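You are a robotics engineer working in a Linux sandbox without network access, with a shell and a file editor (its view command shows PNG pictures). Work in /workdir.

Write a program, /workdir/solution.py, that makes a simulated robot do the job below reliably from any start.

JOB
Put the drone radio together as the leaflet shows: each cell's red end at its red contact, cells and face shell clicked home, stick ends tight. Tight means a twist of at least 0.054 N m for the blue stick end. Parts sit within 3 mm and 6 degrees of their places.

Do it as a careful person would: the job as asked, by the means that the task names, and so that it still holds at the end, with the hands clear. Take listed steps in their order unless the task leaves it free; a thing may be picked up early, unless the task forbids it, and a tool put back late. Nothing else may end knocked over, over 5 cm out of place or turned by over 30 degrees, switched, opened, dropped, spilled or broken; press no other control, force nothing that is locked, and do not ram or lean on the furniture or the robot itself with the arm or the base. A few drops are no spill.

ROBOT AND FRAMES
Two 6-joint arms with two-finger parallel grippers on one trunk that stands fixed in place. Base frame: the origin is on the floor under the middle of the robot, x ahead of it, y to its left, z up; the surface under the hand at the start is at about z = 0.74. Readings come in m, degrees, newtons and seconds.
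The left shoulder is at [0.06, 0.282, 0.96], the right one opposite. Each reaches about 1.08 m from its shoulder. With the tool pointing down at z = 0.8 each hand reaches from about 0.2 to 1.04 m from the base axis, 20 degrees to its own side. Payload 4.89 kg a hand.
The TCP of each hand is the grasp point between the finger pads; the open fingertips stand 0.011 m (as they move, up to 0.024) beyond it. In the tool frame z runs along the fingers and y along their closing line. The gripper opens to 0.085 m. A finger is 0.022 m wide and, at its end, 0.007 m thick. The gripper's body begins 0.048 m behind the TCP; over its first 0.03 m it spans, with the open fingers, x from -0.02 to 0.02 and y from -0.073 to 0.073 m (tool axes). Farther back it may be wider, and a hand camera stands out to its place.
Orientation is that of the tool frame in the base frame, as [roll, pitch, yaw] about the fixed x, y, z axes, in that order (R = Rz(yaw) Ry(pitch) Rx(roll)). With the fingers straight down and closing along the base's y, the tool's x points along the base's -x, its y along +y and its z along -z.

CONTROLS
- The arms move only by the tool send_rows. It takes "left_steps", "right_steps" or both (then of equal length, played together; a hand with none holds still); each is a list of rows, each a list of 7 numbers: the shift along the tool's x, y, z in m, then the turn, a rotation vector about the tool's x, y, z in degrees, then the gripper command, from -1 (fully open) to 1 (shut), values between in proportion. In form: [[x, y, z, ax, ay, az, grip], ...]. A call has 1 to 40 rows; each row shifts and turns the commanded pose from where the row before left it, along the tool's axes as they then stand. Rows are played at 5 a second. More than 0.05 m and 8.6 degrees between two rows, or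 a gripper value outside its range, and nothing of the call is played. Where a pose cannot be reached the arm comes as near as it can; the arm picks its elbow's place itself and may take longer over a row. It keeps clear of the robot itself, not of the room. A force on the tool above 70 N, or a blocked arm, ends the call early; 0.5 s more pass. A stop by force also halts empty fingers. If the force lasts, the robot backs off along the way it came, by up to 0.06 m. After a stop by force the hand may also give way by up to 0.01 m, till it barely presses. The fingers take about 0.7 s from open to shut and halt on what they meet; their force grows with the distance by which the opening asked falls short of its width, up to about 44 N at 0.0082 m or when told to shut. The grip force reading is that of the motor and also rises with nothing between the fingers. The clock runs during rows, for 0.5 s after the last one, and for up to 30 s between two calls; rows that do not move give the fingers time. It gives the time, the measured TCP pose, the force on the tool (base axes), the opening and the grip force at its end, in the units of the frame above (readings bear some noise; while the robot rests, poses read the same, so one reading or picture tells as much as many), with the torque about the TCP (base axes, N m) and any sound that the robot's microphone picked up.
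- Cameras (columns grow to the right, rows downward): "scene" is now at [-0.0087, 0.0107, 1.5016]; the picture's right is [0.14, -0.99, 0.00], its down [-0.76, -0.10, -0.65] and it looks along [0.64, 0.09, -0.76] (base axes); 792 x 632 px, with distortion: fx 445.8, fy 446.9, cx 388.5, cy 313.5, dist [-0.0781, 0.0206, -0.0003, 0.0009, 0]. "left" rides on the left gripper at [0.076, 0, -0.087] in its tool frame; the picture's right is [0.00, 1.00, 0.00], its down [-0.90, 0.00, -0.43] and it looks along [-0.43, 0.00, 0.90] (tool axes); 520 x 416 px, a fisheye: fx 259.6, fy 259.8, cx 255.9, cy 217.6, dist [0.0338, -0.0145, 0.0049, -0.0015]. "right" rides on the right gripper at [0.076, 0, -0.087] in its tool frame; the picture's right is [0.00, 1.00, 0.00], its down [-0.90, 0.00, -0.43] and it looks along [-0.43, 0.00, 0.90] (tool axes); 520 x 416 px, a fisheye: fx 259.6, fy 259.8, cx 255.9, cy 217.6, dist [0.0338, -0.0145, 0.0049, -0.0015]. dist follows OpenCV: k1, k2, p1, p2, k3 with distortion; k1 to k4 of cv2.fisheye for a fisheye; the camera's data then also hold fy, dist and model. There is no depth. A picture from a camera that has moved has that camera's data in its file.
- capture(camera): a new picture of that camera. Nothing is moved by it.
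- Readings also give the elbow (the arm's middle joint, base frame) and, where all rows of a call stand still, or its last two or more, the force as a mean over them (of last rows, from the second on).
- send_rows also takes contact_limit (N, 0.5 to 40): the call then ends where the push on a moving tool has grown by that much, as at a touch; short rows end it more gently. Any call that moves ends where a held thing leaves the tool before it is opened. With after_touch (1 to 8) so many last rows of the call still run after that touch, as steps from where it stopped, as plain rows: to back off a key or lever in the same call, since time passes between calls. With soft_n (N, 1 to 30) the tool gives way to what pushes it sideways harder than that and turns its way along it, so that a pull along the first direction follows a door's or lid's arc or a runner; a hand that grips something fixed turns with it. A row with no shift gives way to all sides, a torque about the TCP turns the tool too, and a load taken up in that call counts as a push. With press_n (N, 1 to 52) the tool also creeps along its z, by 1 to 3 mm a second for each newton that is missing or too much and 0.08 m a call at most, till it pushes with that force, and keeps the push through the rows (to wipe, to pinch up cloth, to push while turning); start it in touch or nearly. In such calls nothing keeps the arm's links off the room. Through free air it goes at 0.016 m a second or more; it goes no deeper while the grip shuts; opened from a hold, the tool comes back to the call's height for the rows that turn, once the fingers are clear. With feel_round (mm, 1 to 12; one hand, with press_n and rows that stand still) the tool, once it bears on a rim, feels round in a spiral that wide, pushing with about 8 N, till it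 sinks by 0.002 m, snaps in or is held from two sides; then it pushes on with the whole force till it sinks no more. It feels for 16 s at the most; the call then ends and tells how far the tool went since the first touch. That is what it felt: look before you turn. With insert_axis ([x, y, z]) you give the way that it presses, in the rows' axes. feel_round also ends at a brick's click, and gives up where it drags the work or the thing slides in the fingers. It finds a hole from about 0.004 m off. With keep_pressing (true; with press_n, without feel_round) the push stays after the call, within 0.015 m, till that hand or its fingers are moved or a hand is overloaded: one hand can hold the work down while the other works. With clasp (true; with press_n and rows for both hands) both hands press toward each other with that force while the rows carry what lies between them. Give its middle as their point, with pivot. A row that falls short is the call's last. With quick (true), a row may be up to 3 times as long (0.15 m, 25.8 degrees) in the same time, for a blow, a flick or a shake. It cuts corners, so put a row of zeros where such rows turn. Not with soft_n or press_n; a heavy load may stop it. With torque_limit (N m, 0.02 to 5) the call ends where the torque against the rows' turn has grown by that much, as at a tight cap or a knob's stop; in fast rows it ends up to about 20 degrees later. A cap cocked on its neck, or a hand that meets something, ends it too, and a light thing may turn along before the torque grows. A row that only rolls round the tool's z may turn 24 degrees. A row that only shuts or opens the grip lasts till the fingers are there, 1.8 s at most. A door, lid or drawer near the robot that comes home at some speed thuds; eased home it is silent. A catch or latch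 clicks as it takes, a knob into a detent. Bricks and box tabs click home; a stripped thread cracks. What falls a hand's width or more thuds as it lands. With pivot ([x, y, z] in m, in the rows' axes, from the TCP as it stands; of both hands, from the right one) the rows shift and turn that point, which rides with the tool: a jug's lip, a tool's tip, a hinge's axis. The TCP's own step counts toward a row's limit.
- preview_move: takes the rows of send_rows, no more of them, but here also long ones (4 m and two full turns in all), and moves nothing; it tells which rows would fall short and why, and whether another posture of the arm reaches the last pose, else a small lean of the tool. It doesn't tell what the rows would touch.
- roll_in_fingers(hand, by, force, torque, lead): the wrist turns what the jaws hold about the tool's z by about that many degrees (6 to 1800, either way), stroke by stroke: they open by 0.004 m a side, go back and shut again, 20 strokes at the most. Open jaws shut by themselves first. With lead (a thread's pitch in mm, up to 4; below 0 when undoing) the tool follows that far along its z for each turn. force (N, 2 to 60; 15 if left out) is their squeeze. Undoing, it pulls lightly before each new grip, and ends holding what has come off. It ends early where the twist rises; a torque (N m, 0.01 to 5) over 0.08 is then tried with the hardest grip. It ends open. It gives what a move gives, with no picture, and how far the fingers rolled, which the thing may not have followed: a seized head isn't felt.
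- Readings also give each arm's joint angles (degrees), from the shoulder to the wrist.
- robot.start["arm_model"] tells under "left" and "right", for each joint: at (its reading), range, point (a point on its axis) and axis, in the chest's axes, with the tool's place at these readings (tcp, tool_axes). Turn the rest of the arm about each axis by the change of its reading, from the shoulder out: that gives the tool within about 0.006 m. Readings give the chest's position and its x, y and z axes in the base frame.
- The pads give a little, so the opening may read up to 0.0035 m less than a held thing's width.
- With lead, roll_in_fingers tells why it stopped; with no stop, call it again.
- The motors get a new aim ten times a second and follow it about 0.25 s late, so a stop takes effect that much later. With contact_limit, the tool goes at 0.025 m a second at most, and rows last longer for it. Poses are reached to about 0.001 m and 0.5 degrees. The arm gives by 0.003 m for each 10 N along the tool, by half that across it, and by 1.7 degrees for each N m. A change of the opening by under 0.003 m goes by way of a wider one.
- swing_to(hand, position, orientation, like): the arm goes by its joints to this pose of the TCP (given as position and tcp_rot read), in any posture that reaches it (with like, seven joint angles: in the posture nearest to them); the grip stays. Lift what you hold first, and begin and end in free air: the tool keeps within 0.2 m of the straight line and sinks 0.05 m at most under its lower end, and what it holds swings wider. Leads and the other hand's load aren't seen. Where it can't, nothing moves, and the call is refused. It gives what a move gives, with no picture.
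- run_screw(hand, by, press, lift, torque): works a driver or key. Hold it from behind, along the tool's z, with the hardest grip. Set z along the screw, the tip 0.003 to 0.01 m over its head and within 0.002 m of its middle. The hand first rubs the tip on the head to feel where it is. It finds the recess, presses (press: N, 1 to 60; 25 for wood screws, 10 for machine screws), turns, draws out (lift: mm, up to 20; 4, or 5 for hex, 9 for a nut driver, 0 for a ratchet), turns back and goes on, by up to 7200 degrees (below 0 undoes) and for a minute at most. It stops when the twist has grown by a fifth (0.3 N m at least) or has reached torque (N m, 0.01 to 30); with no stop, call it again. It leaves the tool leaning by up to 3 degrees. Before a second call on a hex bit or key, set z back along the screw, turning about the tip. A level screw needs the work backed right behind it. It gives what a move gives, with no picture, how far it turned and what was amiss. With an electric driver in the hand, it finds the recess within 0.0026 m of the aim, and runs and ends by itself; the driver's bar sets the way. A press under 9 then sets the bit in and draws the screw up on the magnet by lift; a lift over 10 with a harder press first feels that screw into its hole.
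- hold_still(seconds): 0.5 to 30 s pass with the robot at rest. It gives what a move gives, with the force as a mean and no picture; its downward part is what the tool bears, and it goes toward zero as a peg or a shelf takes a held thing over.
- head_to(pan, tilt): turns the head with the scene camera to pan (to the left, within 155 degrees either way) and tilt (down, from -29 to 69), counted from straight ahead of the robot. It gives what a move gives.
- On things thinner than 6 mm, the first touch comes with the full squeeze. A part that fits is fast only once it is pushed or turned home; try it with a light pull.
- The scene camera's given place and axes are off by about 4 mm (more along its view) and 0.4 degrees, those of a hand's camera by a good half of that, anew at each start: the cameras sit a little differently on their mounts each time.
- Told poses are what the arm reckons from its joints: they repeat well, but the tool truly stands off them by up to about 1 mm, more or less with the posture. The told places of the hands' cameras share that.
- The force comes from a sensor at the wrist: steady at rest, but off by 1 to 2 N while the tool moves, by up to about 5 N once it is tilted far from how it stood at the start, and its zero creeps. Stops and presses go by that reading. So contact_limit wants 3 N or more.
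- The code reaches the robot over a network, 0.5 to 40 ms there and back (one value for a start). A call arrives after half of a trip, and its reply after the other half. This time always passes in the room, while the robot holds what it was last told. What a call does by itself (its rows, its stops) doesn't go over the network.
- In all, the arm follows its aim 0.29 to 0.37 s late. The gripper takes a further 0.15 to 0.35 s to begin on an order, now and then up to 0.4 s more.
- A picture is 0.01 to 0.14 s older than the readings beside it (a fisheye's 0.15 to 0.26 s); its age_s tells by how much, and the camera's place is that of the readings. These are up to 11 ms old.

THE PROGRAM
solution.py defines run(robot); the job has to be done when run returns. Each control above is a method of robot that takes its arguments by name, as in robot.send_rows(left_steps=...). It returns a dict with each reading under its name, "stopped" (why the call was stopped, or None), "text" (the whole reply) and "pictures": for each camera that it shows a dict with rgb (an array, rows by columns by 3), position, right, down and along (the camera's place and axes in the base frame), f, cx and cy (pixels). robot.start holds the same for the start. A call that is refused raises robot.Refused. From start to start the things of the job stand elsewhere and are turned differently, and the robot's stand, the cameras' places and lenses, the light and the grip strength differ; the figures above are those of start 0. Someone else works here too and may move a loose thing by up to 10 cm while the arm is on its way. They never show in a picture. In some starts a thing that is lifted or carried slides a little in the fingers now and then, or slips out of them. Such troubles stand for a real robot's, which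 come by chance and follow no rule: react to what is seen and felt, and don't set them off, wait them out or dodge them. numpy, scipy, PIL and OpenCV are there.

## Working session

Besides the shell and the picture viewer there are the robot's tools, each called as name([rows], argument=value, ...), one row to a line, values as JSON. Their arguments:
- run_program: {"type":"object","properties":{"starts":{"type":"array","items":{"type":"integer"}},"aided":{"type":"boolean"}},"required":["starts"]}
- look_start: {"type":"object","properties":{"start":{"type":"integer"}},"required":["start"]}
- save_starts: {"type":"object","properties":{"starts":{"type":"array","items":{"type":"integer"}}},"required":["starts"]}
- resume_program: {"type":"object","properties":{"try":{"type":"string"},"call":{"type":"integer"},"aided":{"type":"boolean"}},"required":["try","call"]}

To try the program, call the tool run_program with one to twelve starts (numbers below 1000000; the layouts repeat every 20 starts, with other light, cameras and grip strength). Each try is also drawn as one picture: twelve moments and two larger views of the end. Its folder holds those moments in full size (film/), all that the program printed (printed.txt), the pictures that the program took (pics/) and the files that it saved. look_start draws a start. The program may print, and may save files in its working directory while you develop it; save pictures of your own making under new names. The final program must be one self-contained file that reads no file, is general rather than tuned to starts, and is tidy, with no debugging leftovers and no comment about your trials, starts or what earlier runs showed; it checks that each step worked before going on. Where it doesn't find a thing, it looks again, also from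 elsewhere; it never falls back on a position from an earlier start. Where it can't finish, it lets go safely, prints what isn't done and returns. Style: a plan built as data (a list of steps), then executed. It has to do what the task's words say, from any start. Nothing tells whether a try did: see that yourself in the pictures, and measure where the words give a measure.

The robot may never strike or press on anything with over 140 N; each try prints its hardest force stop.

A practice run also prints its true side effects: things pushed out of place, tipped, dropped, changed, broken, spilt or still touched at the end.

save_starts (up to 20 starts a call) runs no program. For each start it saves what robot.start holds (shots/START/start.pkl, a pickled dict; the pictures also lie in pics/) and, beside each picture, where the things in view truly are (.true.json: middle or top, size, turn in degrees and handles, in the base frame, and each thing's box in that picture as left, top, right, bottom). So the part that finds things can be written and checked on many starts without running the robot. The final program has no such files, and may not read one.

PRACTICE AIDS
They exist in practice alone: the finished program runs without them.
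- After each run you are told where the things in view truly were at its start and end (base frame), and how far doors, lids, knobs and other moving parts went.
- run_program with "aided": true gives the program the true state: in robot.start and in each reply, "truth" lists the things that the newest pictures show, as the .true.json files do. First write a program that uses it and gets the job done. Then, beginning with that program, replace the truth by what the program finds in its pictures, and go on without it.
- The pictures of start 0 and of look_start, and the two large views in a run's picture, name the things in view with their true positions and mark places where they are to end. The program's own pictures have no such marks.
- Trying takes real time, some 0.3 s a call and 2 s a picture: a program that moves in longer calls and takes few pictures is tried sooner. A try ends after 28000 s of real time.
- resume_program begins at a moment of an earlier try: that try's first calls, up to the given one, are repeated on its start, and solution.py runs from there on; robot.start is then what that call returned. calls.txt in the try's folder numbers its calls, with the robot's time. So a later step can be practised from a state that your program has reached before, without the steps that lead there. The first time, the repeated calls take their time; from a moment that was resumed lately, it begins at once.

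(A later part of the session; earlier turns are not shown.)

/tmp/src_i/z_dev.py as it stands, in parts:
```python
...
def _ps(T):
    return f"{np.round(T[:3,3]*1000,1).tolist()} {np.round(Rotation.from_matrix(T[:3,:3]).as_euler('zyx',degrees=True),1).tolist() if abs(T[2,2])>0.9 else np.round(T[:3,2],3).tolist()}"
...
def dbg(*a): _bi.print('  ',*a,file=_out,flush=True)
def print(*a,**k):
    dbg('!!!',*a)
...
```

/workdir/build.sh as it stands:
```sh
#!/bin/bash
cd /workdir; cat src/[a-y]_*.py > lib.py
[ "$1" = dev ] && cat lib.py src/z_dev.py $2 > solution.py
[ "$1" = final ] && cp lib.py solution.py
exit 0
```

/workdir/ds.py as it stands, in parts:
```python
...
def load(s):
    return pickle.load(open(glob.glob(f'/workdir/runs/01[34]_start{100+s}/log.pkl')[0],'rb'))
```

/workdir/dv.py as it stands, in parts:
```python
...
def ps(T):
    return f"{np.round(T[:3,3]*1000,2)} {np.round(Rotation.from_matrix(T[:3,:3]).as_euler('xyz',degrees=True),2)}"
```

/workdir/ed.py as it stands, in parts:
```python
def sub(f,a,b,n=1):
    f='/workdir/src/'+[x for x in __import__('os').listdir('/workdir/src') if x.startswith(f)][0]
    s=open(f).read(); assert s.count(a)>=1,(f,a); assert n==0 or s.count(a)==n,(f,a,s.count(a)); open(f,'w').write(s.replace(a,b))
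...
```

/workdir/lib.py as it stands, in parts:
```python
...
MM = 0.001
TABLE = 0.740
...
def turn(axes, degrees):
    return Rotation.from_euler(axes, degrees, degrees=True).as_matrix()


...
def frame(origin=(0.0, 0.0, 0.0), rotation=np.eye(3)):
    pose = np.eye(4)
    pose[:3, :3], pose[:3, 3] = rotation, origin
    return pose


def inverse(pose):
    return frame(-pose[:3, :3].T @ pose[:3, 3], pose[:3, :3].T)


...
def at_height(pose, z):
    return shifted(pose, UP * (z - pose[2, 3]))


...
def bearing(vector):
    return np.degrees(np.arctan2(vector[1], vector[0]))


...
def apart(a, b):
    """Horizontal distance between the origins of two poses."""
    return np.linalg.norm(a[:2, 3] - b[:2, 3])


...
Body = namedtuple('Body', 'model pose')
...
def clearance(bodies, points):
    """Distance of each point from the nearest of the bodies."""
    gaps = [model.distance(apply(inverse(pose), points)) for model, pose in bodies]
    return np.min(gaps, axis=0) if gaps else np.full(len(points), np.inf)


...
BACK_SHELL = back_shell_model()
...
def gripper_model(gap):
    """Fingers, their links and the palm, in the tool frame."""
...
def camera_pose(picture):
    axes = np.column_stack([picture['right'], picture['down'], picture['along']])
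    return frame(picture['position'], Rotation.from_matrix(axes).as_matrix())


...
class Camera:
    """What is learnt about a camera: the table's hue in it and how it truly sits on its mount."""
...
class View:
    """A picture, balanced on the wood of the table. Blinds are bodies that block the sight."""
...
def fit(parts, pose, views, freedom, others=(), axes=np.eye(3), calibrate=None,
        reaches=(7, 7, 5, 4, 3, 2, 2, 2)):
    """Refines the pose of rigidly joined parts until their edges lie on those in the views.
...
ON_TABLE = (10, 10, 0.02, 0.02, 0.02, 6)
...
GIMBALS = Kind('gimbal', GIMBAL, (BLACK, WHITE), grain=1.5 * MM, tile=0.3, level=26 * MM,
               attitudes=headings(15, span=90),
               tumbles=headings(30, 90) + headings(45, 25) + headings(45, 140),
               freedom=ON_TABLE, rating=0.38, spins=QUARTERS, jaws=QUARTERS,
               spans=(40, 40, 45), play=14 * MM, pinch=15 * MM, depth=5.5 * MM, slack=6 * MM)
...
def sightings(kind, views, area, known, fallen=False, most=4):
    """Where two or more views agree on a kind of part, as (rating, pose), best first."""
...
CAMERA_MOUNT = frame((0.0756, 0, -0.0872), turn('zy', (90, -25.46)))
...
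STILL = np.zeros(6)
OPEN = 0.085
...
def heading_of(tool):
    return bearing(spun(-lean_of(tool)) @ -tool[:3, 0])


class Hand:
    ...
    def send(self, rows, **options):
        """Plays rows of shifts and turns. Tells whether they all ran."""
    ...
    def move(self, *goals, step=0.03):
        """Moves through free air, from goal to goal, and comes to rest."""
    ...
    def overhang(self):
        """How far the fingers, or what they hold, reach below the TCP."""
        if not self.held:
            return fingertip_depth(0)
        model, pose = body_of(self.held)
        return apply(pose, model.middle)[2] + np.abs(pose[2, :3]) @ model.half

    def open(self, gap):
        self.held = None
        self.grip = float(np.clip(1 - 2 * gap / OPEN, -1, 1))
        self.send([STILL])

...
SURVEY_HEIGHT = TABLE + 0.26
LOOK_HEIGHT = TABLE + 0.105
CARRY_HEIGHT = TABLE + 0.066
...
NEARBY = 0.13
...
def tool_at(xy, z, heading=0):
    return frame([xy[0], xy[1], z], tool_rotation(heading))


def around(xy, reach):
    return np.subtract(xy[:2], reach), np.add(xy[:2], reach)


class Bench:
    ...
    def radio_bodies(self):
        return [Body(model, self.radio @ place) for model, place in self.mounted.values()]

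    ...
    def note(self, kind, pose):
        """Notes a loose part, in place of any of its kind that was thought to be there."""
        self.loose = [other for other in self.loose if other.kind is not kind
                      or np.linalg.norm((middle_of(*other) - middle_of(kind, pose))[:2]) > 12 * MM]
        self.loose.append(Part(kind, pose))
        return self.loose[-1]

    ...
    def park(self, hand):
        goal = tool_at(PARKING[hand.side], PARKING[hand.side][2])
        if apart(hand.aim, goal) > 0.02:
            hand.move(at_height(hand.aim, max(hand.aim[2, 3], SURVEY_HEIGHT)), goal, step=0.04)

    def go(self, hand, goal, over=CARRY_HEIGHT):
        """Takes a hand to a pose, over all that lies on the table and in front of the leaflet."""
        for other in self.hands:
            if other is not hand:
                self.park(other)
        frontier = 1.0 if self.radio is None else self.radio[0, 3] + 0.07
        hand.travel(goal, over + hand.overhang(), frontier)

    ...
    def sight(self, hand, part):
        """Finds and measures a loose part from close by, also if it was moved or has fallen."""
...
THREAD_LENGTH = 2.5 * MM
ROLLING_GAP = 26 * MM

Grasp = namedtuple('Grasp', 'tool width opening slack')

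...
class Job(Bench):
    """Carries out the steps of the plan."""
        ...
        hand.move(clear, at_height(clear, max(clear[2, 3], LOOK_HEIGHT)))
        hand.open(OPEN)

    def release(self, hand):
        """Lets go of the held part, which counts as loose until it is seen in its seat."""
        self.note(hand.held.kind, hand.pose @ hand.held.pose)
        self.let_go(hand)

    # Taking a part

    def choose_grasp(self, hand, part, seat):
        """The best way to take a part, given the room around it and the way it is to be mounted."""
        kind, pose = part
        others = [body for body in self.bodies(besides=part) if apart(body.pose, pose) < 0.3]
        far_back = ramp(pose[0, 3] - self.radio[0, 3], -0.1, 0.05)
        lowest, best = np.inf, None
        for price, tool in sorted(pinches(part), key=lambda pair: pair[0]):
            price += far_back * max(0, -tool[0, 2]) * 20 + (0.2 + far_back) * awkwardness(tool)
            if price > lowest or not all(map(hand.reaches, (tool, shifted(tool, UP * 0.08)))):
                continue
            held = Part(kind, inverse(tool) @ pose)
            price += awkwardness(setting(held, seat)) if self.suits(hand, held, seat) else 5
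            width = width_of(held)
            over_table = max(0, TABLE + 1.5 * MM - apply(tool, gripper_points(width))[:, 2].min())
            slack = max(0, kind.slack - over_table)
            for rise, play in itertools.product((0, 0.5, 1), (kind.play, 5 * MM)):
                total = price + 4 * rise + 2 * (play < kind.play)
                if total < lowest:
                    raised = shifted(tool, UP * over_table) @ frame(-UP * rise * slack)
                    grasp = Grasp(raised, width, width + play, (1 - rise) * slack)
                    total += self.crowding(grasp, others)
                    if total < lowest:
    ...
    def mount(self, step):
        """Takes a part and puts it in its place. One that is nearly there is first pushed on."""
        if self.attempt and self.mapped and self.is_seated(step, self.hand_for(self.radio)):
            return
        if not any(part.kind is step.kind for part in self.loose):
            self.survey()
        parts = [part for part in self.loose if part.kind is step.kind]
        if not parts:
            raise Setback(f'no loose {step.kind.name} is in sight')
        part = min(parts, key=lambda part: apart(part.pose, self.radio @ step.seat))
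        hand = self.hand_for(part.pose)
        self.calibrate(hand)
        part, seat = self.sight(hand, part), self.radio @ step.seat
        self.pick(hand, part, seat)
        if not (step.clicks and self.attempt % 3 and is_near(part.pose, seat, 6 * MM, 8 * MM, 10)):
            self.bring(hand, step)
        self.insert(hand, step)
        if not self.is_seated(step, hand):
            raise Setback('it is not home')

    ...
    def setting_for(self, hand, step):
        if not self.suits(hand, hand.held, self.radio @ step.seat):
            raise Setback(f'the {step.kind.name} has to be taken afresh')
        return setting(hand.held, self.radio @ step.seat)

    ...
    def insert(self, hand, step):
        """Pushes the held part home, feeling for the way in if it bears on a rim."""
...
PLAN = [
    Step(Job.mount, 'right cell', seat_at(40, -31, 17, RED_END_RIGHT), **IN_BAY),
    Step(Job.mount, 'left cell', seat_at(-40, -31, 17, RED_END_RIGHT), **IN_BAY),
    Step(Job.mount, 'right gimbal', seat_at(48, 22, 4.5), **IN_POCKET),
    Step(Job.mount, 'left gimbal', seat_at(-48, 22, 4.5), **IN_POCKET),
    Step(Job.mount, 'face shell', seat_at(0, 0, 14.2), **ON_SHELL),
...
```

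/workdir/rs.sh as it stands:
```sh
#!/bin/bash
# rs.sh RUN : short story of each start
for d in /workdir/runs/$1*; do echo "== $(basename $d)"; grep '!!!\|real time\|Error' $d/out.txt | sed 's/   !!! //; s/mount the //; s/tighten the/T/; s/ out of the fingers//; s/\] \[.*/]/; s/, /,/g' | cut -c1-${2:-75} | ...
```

View /workdir/v/a.png

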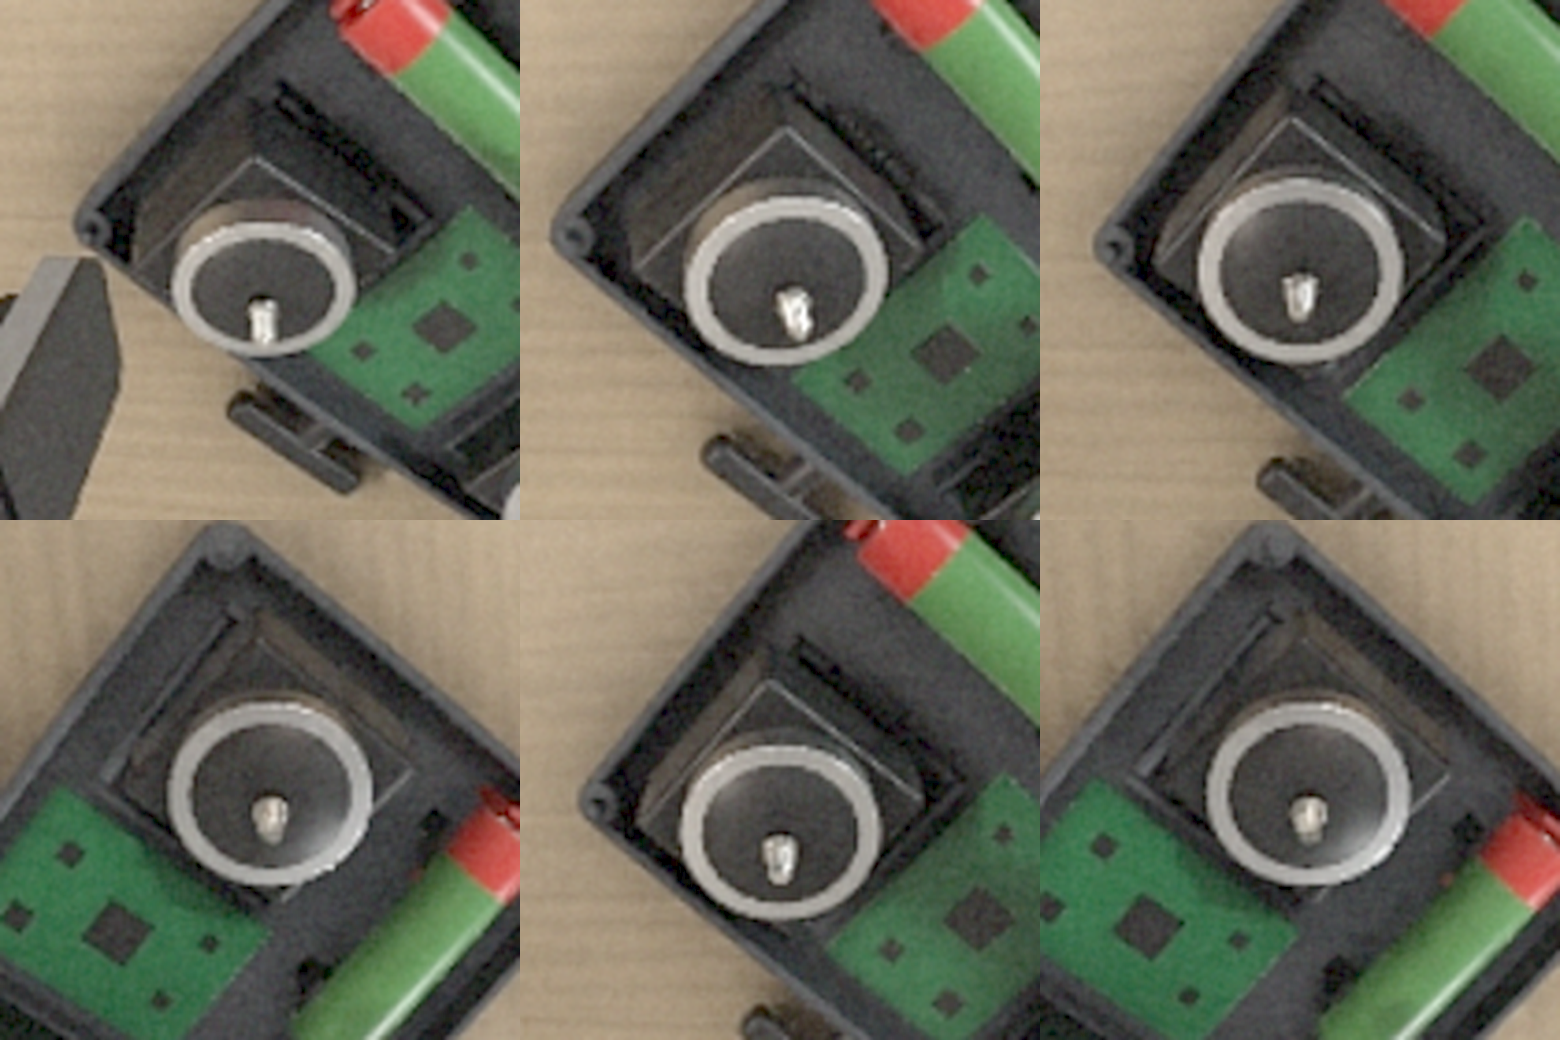

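```bash
cd /workdir && cat > /tmp/un.py <<'E'
import sys; sys.path.insert(0,'/workdir')
from lg import *
import json,glob
from PIL import Image
def uview(d,n,cam,gap=0.085,side='left'):
    p=json.load(open(f'/workdir/runs/{d}/pics/{n:03d}_{side}.json')); p['rgb']=np.array(Image.open(f'/workdir/runs/{d}/pics/{n:03d}_{side}.png').convert('RGB'))
    v=View(p,cam,[Body(gripper_model(gap),camera_pose(p)@inverse(CAMERA_MOUNT))]); v.tool=camera_pose(p)@inverse(CAMERA_MOUNT); return v
E
python - <<'E'
import sys; sys.path.insert(0,'/tmp')
from un import *
d='037_start517'; cam=Camera()
uview(d,4,cam)
C=[uview(d,n,cam) for n in (24,26,29,31)]
print([round(heading_of(v.tool)) for v in C])
R=frame((0.63-0.0075,0.142+0.0075,TABLE),turn('z',-135))
f=fit([(BACK_SHELL,I)],R,C,ON_TABLE,calibrate=cam,reaches=(9,9,7,5,4,3,2,2,2)); print(ps(f.pose),f.quality)
R=f.pose
parts=[(BACK_SHELL,I)]+[(s.kind.model,s.seat) for s in (PLAN[0],PLAN[1],PLAN[3])]
for a,b,c in ((142,144,147),(159,161,164),(176,178,181),(431,433,436)):
    V=[uview(d,a,cam),uview(d,b,cam)]
    R=fit(parts,R,V,ON_TABLE).pose
    known=[Body(m,R@p) for m,p in parts]
    xy=(R@PLAN[2].seat)[:3,3]
    for fallen in (False,True):
        for r,p in sightings(GIMBALS,V,around(xy,NEARBY),known,fallen)[:1]:
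            print(fallen,round(r,2),ps(inverse(R@PLAN[2].seat)@p))
    print('heading rel. radio',(heading_of(uview(d,c,cam).tool)-bearing(R[:3,0]))%90)
E
```

```text
[0, -80, 80, 0]
[622.63 148.34 740.  ] [   0.      0.   -134.89] 0.8786073746140789
False 0.31 [-1.52  3.95 -4.6 ] [   0.     -0.01 -150.41]
True 0.84 [6.69 0.61 3.46] [-10.06  -5.25  64.89]
heading rel. radio 39.31426638916662
False 0.31 [-1.38  4.01 -4.6 ] [   0.     -0.02 -150.41]
True 0.11 [-36.16 -22.2   44.4 ] [-161.21   33.99  -75.52]
heading rel. radio 39.313142540096635
False 0.33 [-1.27  3.87 -4.6 ] [  0.02  -0.01 150.19]
True 0.08 [-38.47 -19.55  45.21] [-162.23   26.43  -91.19]
heading rel. radio 38.92093708114015
False 0.31 [-1.39  3.85 -4.6 ] [  -0.     -0.03 -150.48]
True 0.85 [7.14 0.39 3.79] [ -6.56   9.65 147.2 ]
heading rel. radio 41.529288356795405
```

```bash
cd /workdir && grep -n -B7 -A6 '!!!.*out of reach' runs/035_start338/out.txt | grep -v '   T ' | cut -c1-330
```

```text
174-#104 t216 move<travel<go [6] r p[763.2,116.9,844.5] r[179.7,-0.2,-179.7] F[-0.72,-0.07,-0.02] Tz0.01 g85.3/0 
175-#105 capture right look<look_from<look_twice
177-   fit measure_radio back 2 [739.6, 69.8, 740.0] [-91.5, -0.0, 0.0] d [-0.2, -0.2, -0.0] 0.1deg q0.94
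178-   fit rate gimbal 2 [763.1, 117.0, 744.7] [-91.5, -0.4, -0.2] d [0.2, -0.2, 0.2] 0.4deg q1.00
179-   >>> left gimbal 0.88 [0.2 0.2 0.2] 0.4
180-#106 t218 move<park<go [28] r p[763.0,116.9,981.3] r[179.5,0.0,-179.7] F[-0.6,-0.9,0.3] Tz-0.01 g85.3/0 right hand out of reach,approached as far as the arm can: row 4 (row 4: joint 3 at its end (1 is at the shoulder); short by 0.019 m and 0.0 degrees)
181:   !!! mount the right gimbal: the right arm was stopped: out of reach
182-#107 t219 move<park<go [25] r p[761.2,116.1,989.9] r[179.6,0.3,-179.7] F[-0.7,-0.2,-0.3] Tz0.01 g85.3/0 right hand out of reach,approached as far as the arm can: row 1 (row 1: joint 3 at its end (1 is at the shoulder); short by 0.01 m and 0.0 degrees)
183:   !!! mount the right gimbal: the right arm was stopped: out of reach
184-#108 t225 move<park<go [25] r p[347.9,-519.0,1080.3] r[179.8,0.0,179.8] F[-0.92,-0.55,0.14] Tz0.0 g85.3/0 
185-#109 t230 move<travel<go [23] l p[724.9,54.9,846.1] r[-179.7,0.1,179.9] F[0.25,-0.14,-0.16] Tz0.0 g85.3/0 
186-#110 capture left look<look_from<look_twice
188-#111 t232 move<travel<go [6] l p[760.3,21.2,844.8] r[-179.8,0.0,179.9] F[0.23,-0.17,0.01] Tz0.01 g85.3/0 
189-#112 capture left look<look_from<look_twice
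--
417-#252 t582 move<travel<go [7] r p[763.0,116.1,845.3] r[-179.7,0.0,-180.0] F[-0.37,-0.71,-0.03] Tz0.01 g85.3/0 
418-#253 capture right look<look_from<look_twice
420-   fit measure_radio back 2 [740.0, 69.1, 740.0] [-92.1, -0.0, 0.0] d [0.5, -0.1, 0.0] 0.2deg q0.99
421-   fit rate end 2 [763.3, 116.4, 783.9] [-92.1, 1.0, -0.4] d [-0.5, 0.1, 0.4] 1.1deg q0.95
422-   >>> left stick end 0.93 [-0.1 -0.5  0.4] 1.1
423-#254 t584 move<park<go [28] r p[762.2,114.6,989.4] r[-180.0,0.5,180.0] F[-0.2,-0.1,0.2] Tz0.01 g85.3/0 right hand out of reach,approached as far as the arm can: row 4 (row 4: joint 3 at its end (1 is at the shoulder); short by 0.011 m and 0.0 degrees)
424:   !!! tighten the left stick end: the right arm was stopped: out of reach
425-#255 t590 move<park<go [25] r p[352.2,-521.1,1079.9] r[-179.8,-0.3,-179.9] F[-0.87,-0.11,0.07] Tz0.01 g85.3/0 
426-#256 t595 move<travel<go [21] l p[729.5,151.5,844.5] r[-179.9,-0.1,179.9] F[0.58,0.22,0.49] Tz-0.03 g84.8/0 
427-#257 capture left look<look_from<look_twice
429-#258 t597 move<travel<go [7] l p[763.7,117.0,844.7] r[-179.9,0.0,179.9] F[0.49,0.18,0.08] Tz-0.02 g84.8/0 
430-#259 capture left look<look_from<look_twice
```

```bash
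cd /workdir && cp -r src /tmp/src_j && cp solution.py /tmp/solution_run037.py && ls *.py && cat x_inject.py && cat ed.py
```

```text
ba.py
base.py
cal0.py
cr.py
ds.py
dv.py
ed.py
fs.py
gj.py
hs.py
lg.py
lib.py
mkcases.py
shape.py
solution.py
st.py
t_find.py
t_search.py
tab.py
tend.py
tfall.py
tsurv.py
vz.py
x_inject.py
xs.py
_bring=Job.bring; _dropped={}; _rng=None
DROP_KINDS=('cell','gimbal','face shell','stick end')
def _bring2(self,hand,step):
    global _rng
    if _rng is None: _rng=np.random.default_rng(int(self.radio[0,3]*1e7))
    if step.name not in _dropped and step.kind.name in DROP_KINDS:
        tool=self.setting_for(hand,step); _dropped[step.name]=1
        h=self.carrying_height(hand,tool)+hand.overhang(); hand.move(at_height(hand.aim,h))
        f=_rng.uniform(0.05,1.0); a=hand.aim
        w0,w1=hand.winding(a),hand.winding(tool)
        hand.move(tool_at(a[:3,3]+f*(tool-a)[:3,3],h,w0+f*(w1-w0)))
        dbg('!!! DROP',step.name,round(f,2),_ps(hand.pose@hand.held.pose))
        g=float(1-2*(hand.gap+0.01)/OPEN)
        hand.robot.send_rows(**{hand.side+'_steps':[[0,0,0,0,0,0,g]]*3})
        hand.send([STILL]*5)
    _bring(self,hand,step)
Job.bring=_bring2
def sub(f,a,b,n=1):
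    f='/workdir/src/'+[x for x in __import__('os').listdir('/workdir/src') if x.startswith(f)][0]
    s=open(f).read(); assert s.count(a)>=1,(f,a); assert n==0 or s.count(a)==n,(f,a,s.count(a)); open(f,'w').write(s.replace(a,b))
def between(f,a,b,new):
    f='/workdir/src/'+[x for x in __import__('os').listdir('/workdir/src') if x.startswith(f)][0]
    s=open(f).read(); i=s.index(a); j=s.index(b,i+1) if b else len(s); open(f,'w').write(s[:i]+new+s[j:])
```

```bash
cd /workdir && python - <<'E'
from ed import *
sub('f_',"""            hand.move(at_height(hand.aim, max(hand.aim[2, 3], SURVEY_HEIGHT)), goal, step=0.04)
""","""            clear = at_height(hand.aim, max(hand.aim[2, 3], LOOK_HEIGHT + 0.04))
            hand.move(clear, goal, step=0.04)
""")
sub('g_',"""    # Taking a part

""","""    # Taking a part

    def squared(self, part):
        \"\"\"A gimbal's black case does not show in the radio, so its bearing has to be guessed.

        It is first taken to be square with its pocket, and otherwise as the fingers fail there.
        \"\"\"
        kind, pose = part
        in_radio = clearance(self.radio_bodies(), at_height(pose, TABLE)[None, :3, 3])[0] < 8 * MM
        if kind is not GIMBALS or pose[2, 2] < 0.7 or not in_radio:
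            return part
        failures = sum(apart(frame(tips.mean(0)), pose) < 0.03 for tips in self.blocked)
        side = self.radio[:3, :3] @ turn('z', BEARINGS[failures % len(BEARINGS)])[:, 0]
        return self.note(kind, pose @ frame(rotation=turn('z', bearing(side @ pose[:3, :3]))))

""")
sub('g_',"ROLLING_GAP = 26 * MM\n","ROLLING_GAP = 26 * MM\nBEARINGS = (0, 45, 22, -22)\n")
sub('g_',"part, seat = self.sight(hand, part), self.radio @ step.seat","part, seat = self.squared(self.sight(hand, part)), self.radio @ step.seat")
E
cat > x_pocket.py <<'E'
_bring=Job.bring; _dropped={}; _rng=None
def _bring2(self,hand,step):
    global _rng
    if _rng is None: _rng=np.random.default_rng(int(self.radio[0,3]*1e7))
    if step.name not in _dropped and step.kind is GIMBALS:
        tool=self.setting_for(hand,step); _dropped[step.name]=1
        h=CARRY_HEIGHT+hand.overhang()
        off=_rng.normal(0,1,2)*_rng.choice([0.006,0.015,0.03]); spin=_rng.choice([0,_rng.uniform(-45,45)])
        self.go(hand,tool_at(tool[:2,3]+off,h,heading_of(tool)+spin))
        dbg('!!! DROP',step.name,np.round(off/MM),round(spin),_ps(hand.pose@hand.held.pose))
        g=float(1-2*(hand.gap+0.01)/OPEN)
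        hand.robot.send_rows(**{hand.side+'_steps':[[0,0,0,0,0,0,g]]*3})
        hand.send([STILL]*5)
    _bring(self,hand,step)
Job.bring=_bring2
PLAN[:]=PLAN[:4]
E
./build.sh dev && python -c "import solution"
```

```text
(no output)
```

run_program(starts=[517,518,515], aided=true)

```text
start 517: the program ran to its end; ended at 696 s after 270 calls; force stops 0; side effects: none; picture: runs/038_start517/film.png
truly, at the start (base frame, m): radio back shell middle [0.63, 0.142, 0.751], turned -135.0 degrees; stick gimbal middle [0.746, -0.109, 0.762], turned 50.0 degrees; stick gimbal middle [0.526, -0.14, 0.762], turned 113.0 degrees; lithium cell middle [0.46, 0.281, 0.749], turned -129.0 degrees; lithium cell middle [0.472, 0.059, 0.757], turned -85.0 degrees; radio face shell middle [0.615, 0.34, 0.757], turned 4.0 degrees; blue stick end middle [0.607, -0.006, 0.749], turned 125.0 degrees; blue stick end middle [0.703, -0.018, 0.749], turned 143.0 degrees; red plug middle [0.57, -0.222, 0.746], turned 180.0 degrees; yellow plug middle [0.625, -0.28, 0.746], turned 180.0 degrees; blue plug middle [0.515, -0.267, 0.746], turned 180.0 degrees; peg block middle [0.62, -0.085, 0.747], turned -90.0 degrees; green plug middle [0.46, -0.23, 0.746], turned 180.0 degrees; cell rest middle [0.467, 0.111, 0.749], turned -85.0 degrees
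truly, at the end (base frame, m): radio back shell middle [0.63, 0.141, 0.751], turned -135.0 degrees; stick gimbal middle [0.672, 0.166, 0.766], turned 43.0 degrees; stick gimbal middle [0.604, 0.099, 0.766], turned 43.0 degrees; radio face shell middle [0.623, 0.148, 0.771], turned -135.0 degrees; blue stick end middle [0.604, 0.099, 0.79], turned 124.0 degrees; blue stick end middle [0.672, 0.166, 0.79], turned 143.0 degrees; purple spacer middle [0.538, 0.561, 0.763], turned -90.0 degrees; brass thumb nut middle [0.538, 0.609, 0.753], turned -90.0 degrees; purple spacer middle [0.588, 0.561, 0.763], turned -90.0 degrees; brass thumb nut middle [0.588, 0.609, 0.753], turned -90.0 degrees; orange motor arm middle [0.533, 0.724, 0.757], turned -90.0 degrees; purple spacer middle [0.638, 0.561, 0.763], turned -90.0 degrees; brass thumb nut middle [0.638, 0.609, 0.753], turned -90.0 degrees; peg board middle [0.638, 0.585, 0.747], turned -90.0 degrees

start 518: the program ran to its end; ended at 681 s after 264 calls; force stops 0; side effects: none; picture: runs/038_start518/film.png
truly, at the start (base frame, m): radio back shell middle [0.751, 0.069, 0.751], turned -91.0 degrees; stick gimbal middle [0.597, -0.121, 0.762], turned -118.0 degrees; stick gimbal middle [0.828, -0.1, 0.762], turned 6.0 degrees; lithium cell middle [0.578, 0.207, 0.749], turned 163.0 degrees; lithium cell middle [0.616, -0.016, 0.749], turned 109.0 degrees; radio face shell middle [0.684, 0.281, 0.757], turned -8.0 degrees; blue stick end middle [0.665, -0.089, 0.749], turned -134.0 degrees; blue stick end middle [0.728, -0.184, 0.749], turned 19.0 degrees; green plug middle [0.56, -0.28, 0.746], turned 180.0 degrees; blue plug middle [0.615, -0.317, 0.746], turned 180.0 degrees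; red plug middle [0.67, -0.272, 0.746], turned 180.0 degrees; cell rest middle [0.552, 0.051, 0.749], turned -82.0 degrees; yellow plug middle [0.725, -0.33, 0.746], turned 180.0 degrees; peg block middle [0.72, -0.135, 0.747], turned -90.0 degrees
truly, at the end (base frame, m): radio back shell middle [0.75, 0.069, 0.751], turned -91.0 degrees; stick gimbal middle [0.761, 0.02, 0.766], turned -92.0 degrees; stick gimbal middle [0.763, 0.116, 0.766], turned -2.0 degrees; radio face shell middle [0.74, 0.069, 0.771], turned -91.0 degrees; blue stick end middle [0.761, 0.02, 0.79], turned -135.0 degrees; blue stick end middle [0.763, 0.116, 0.79], turned 19.0 degrees; purple spacer middle [0.638, 0.511, 0.763], turned -90.0 degrees; brass thumb nut middle [0.638, 0.559, 0.753], turned -90.0 degrees

start 515: the program ran to its end; ended at 740 s after 395 calls; force stops 0; side effects: none; picture: runs/038_start515/film.png
truly, at the start (base frame, m): radio back shell middle [0.578, 0.048, 0.751], turned -96.0 degrees; stick gimbal middle [0.451, -0.117, 0.762], turned -179.0 degrees; stick gimbal middle [0.472, -0.193, 0.762], turned -151.0 degrees; lithium cell middle [0.417, 0.111, 0.751], turned -137.0 degrees; lithium cell middle [0.385, -0.011, 0.749], turned -132.0 degrees; radio face shell middle [0.547, 0.318, 0.757], turned -59.0 degrees; blue stick end middle [0.537, -0.125, 0.749], turned -45.0 degrees; blue stick end middle [0.642, -0.081, 0.759], turned -37.0 degrees; radio leaflet middle [0.828, 0.138, 0.873], turned -93.0 degrees; wiring chart middle [0.89, -0.5, 0.923], turned -90.0 degrees; yellow plug middle [0.575, -0.33, 0.746], turned 180.0 degrees; purple spacer middle [0.638, 0.511, 0.763], turned -90.0 degrees; purple spacer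 middle [0.588, 0.511, 0.763], turned -90.0 degrees; purple spacer middle [0.538, 0.511, 0.763], turned -90.0 degrees; cell rest middle [0.45, 0.079, 0.749], turned -88.0 degrees; red antenna middle [0.688, 0.559, 0.777], turned -90.0 degrees
truly, at the end (base frame, m): radio back shell middle [0.585, 0.05, 0.751], turned -93.0 degrees; stick gimbal middle [0.598, 0.098, 0.766], turned 177.0 degrees; stick gimbal middle [0.594, 0.002, 0.766], turned 177.0 degrees; radio face shell middle [0.574, 0.051, 0.771], turned -93.0 degrees; blue stick end middle [0.594, 0.002, 0.793], turned -47.0 degrees; blue stick end middle [0.593, 0.238, 0.747], turned -28.0 degrees; purple spacer middle [0.488, 0.511, 0.763], turned -90.0 degrees; brass thumb nut middle [0.488, 0.559, 0.753], turned -90.0 degrees; purple spacer middle [0.538, 0.511, 0.763], turned -90.0 degrees; brass thumb nut middle [0.538, 0.559, 0.753], turned -90.0 degrees; orange motor arm middle [0.483, 0.674, 0.757], turned -90.0 degrees; purple spacer middle [0.588, 0.511, 0.763], turned -90.0 degrees; brass thumb nut middle [0.588, 0.559, 0.753], turned -90.0 degrees; silver motor arm middle [0.548, 0.674, 0.757], turned -90.0 degrees; blue plug middle [0.465, -0.317, 0.746], turned 180.0 degrees; peg board middle [0.588, 0.535, 0.747], turned -90.0 degrees
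```

```bash
cd /workdir && ./rs.sh 038 1500; grep -n '!!!' runs/038_start515/out.txt | cut -c1-150 | head -50
```

```text
== 038_start515
right stick end: it is not home|right stick end: the stick end has to be taken afresh|right stick end: the stick end slipped|20 T right stick end: the fingers met something|Not done: T right stick end,left stick end,tighten the left stick end|real time 585 cpu 111|
== 038_start517
face shell: the fingers missed the face shell|The radio is together.|real time 523 cpu 81|
== 038_start518
The radio is together.|real time 499 cpu 71|
286:   !!! mount the right stick end: it is not home
344:   !!! mount the right stick end: the stick end has to be taken afresh
346:   !!! mount the right stick end: the stick end slipped out of the fingers
406:   !!! tighten the right stick end: the fingers met something
421:   !!! tighten the right stick end: the fingers met something
436:   !!! tighten the right stick end: the fingers met something
451:   !!! tighten the right stick end: the fingers met something
466:   !!! tighten the right stick end: the fingers met something
481:   !!! tighten the right stick end: the fingers met something
496:   !!! tighten the right stick end: the fingers met something
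511:   !!! tighten the right stick end: the fingers met something
526:   !!! tighten the right stick end: the fingers met something
541:   !!! tighten the right stick end: the fingers met something
556:   !!! tighten the right stick end: the fingers met something
571:   !!! tighten the right stick end: the fingers met something
586:   !!! tighten the right stick end: the fingers met something
601:   !!! tighten the right stick end: the fingers met something
616:   !!! tighten the right stick end: the fingers met something
631:   !!! tighten the right stick end: the fingers met something
646:   !!! tighten the right stick end: the fingers met something
661:   !!! tighten the right stick end: the fingers met something
676:   !!! tighten the right stick end: the fingers met something
691:   !!! tighten the right stick end: the fingers met something
695:   !!! Not done: tighten the right stick end, mount the left stick end, tighten the left stick end
```

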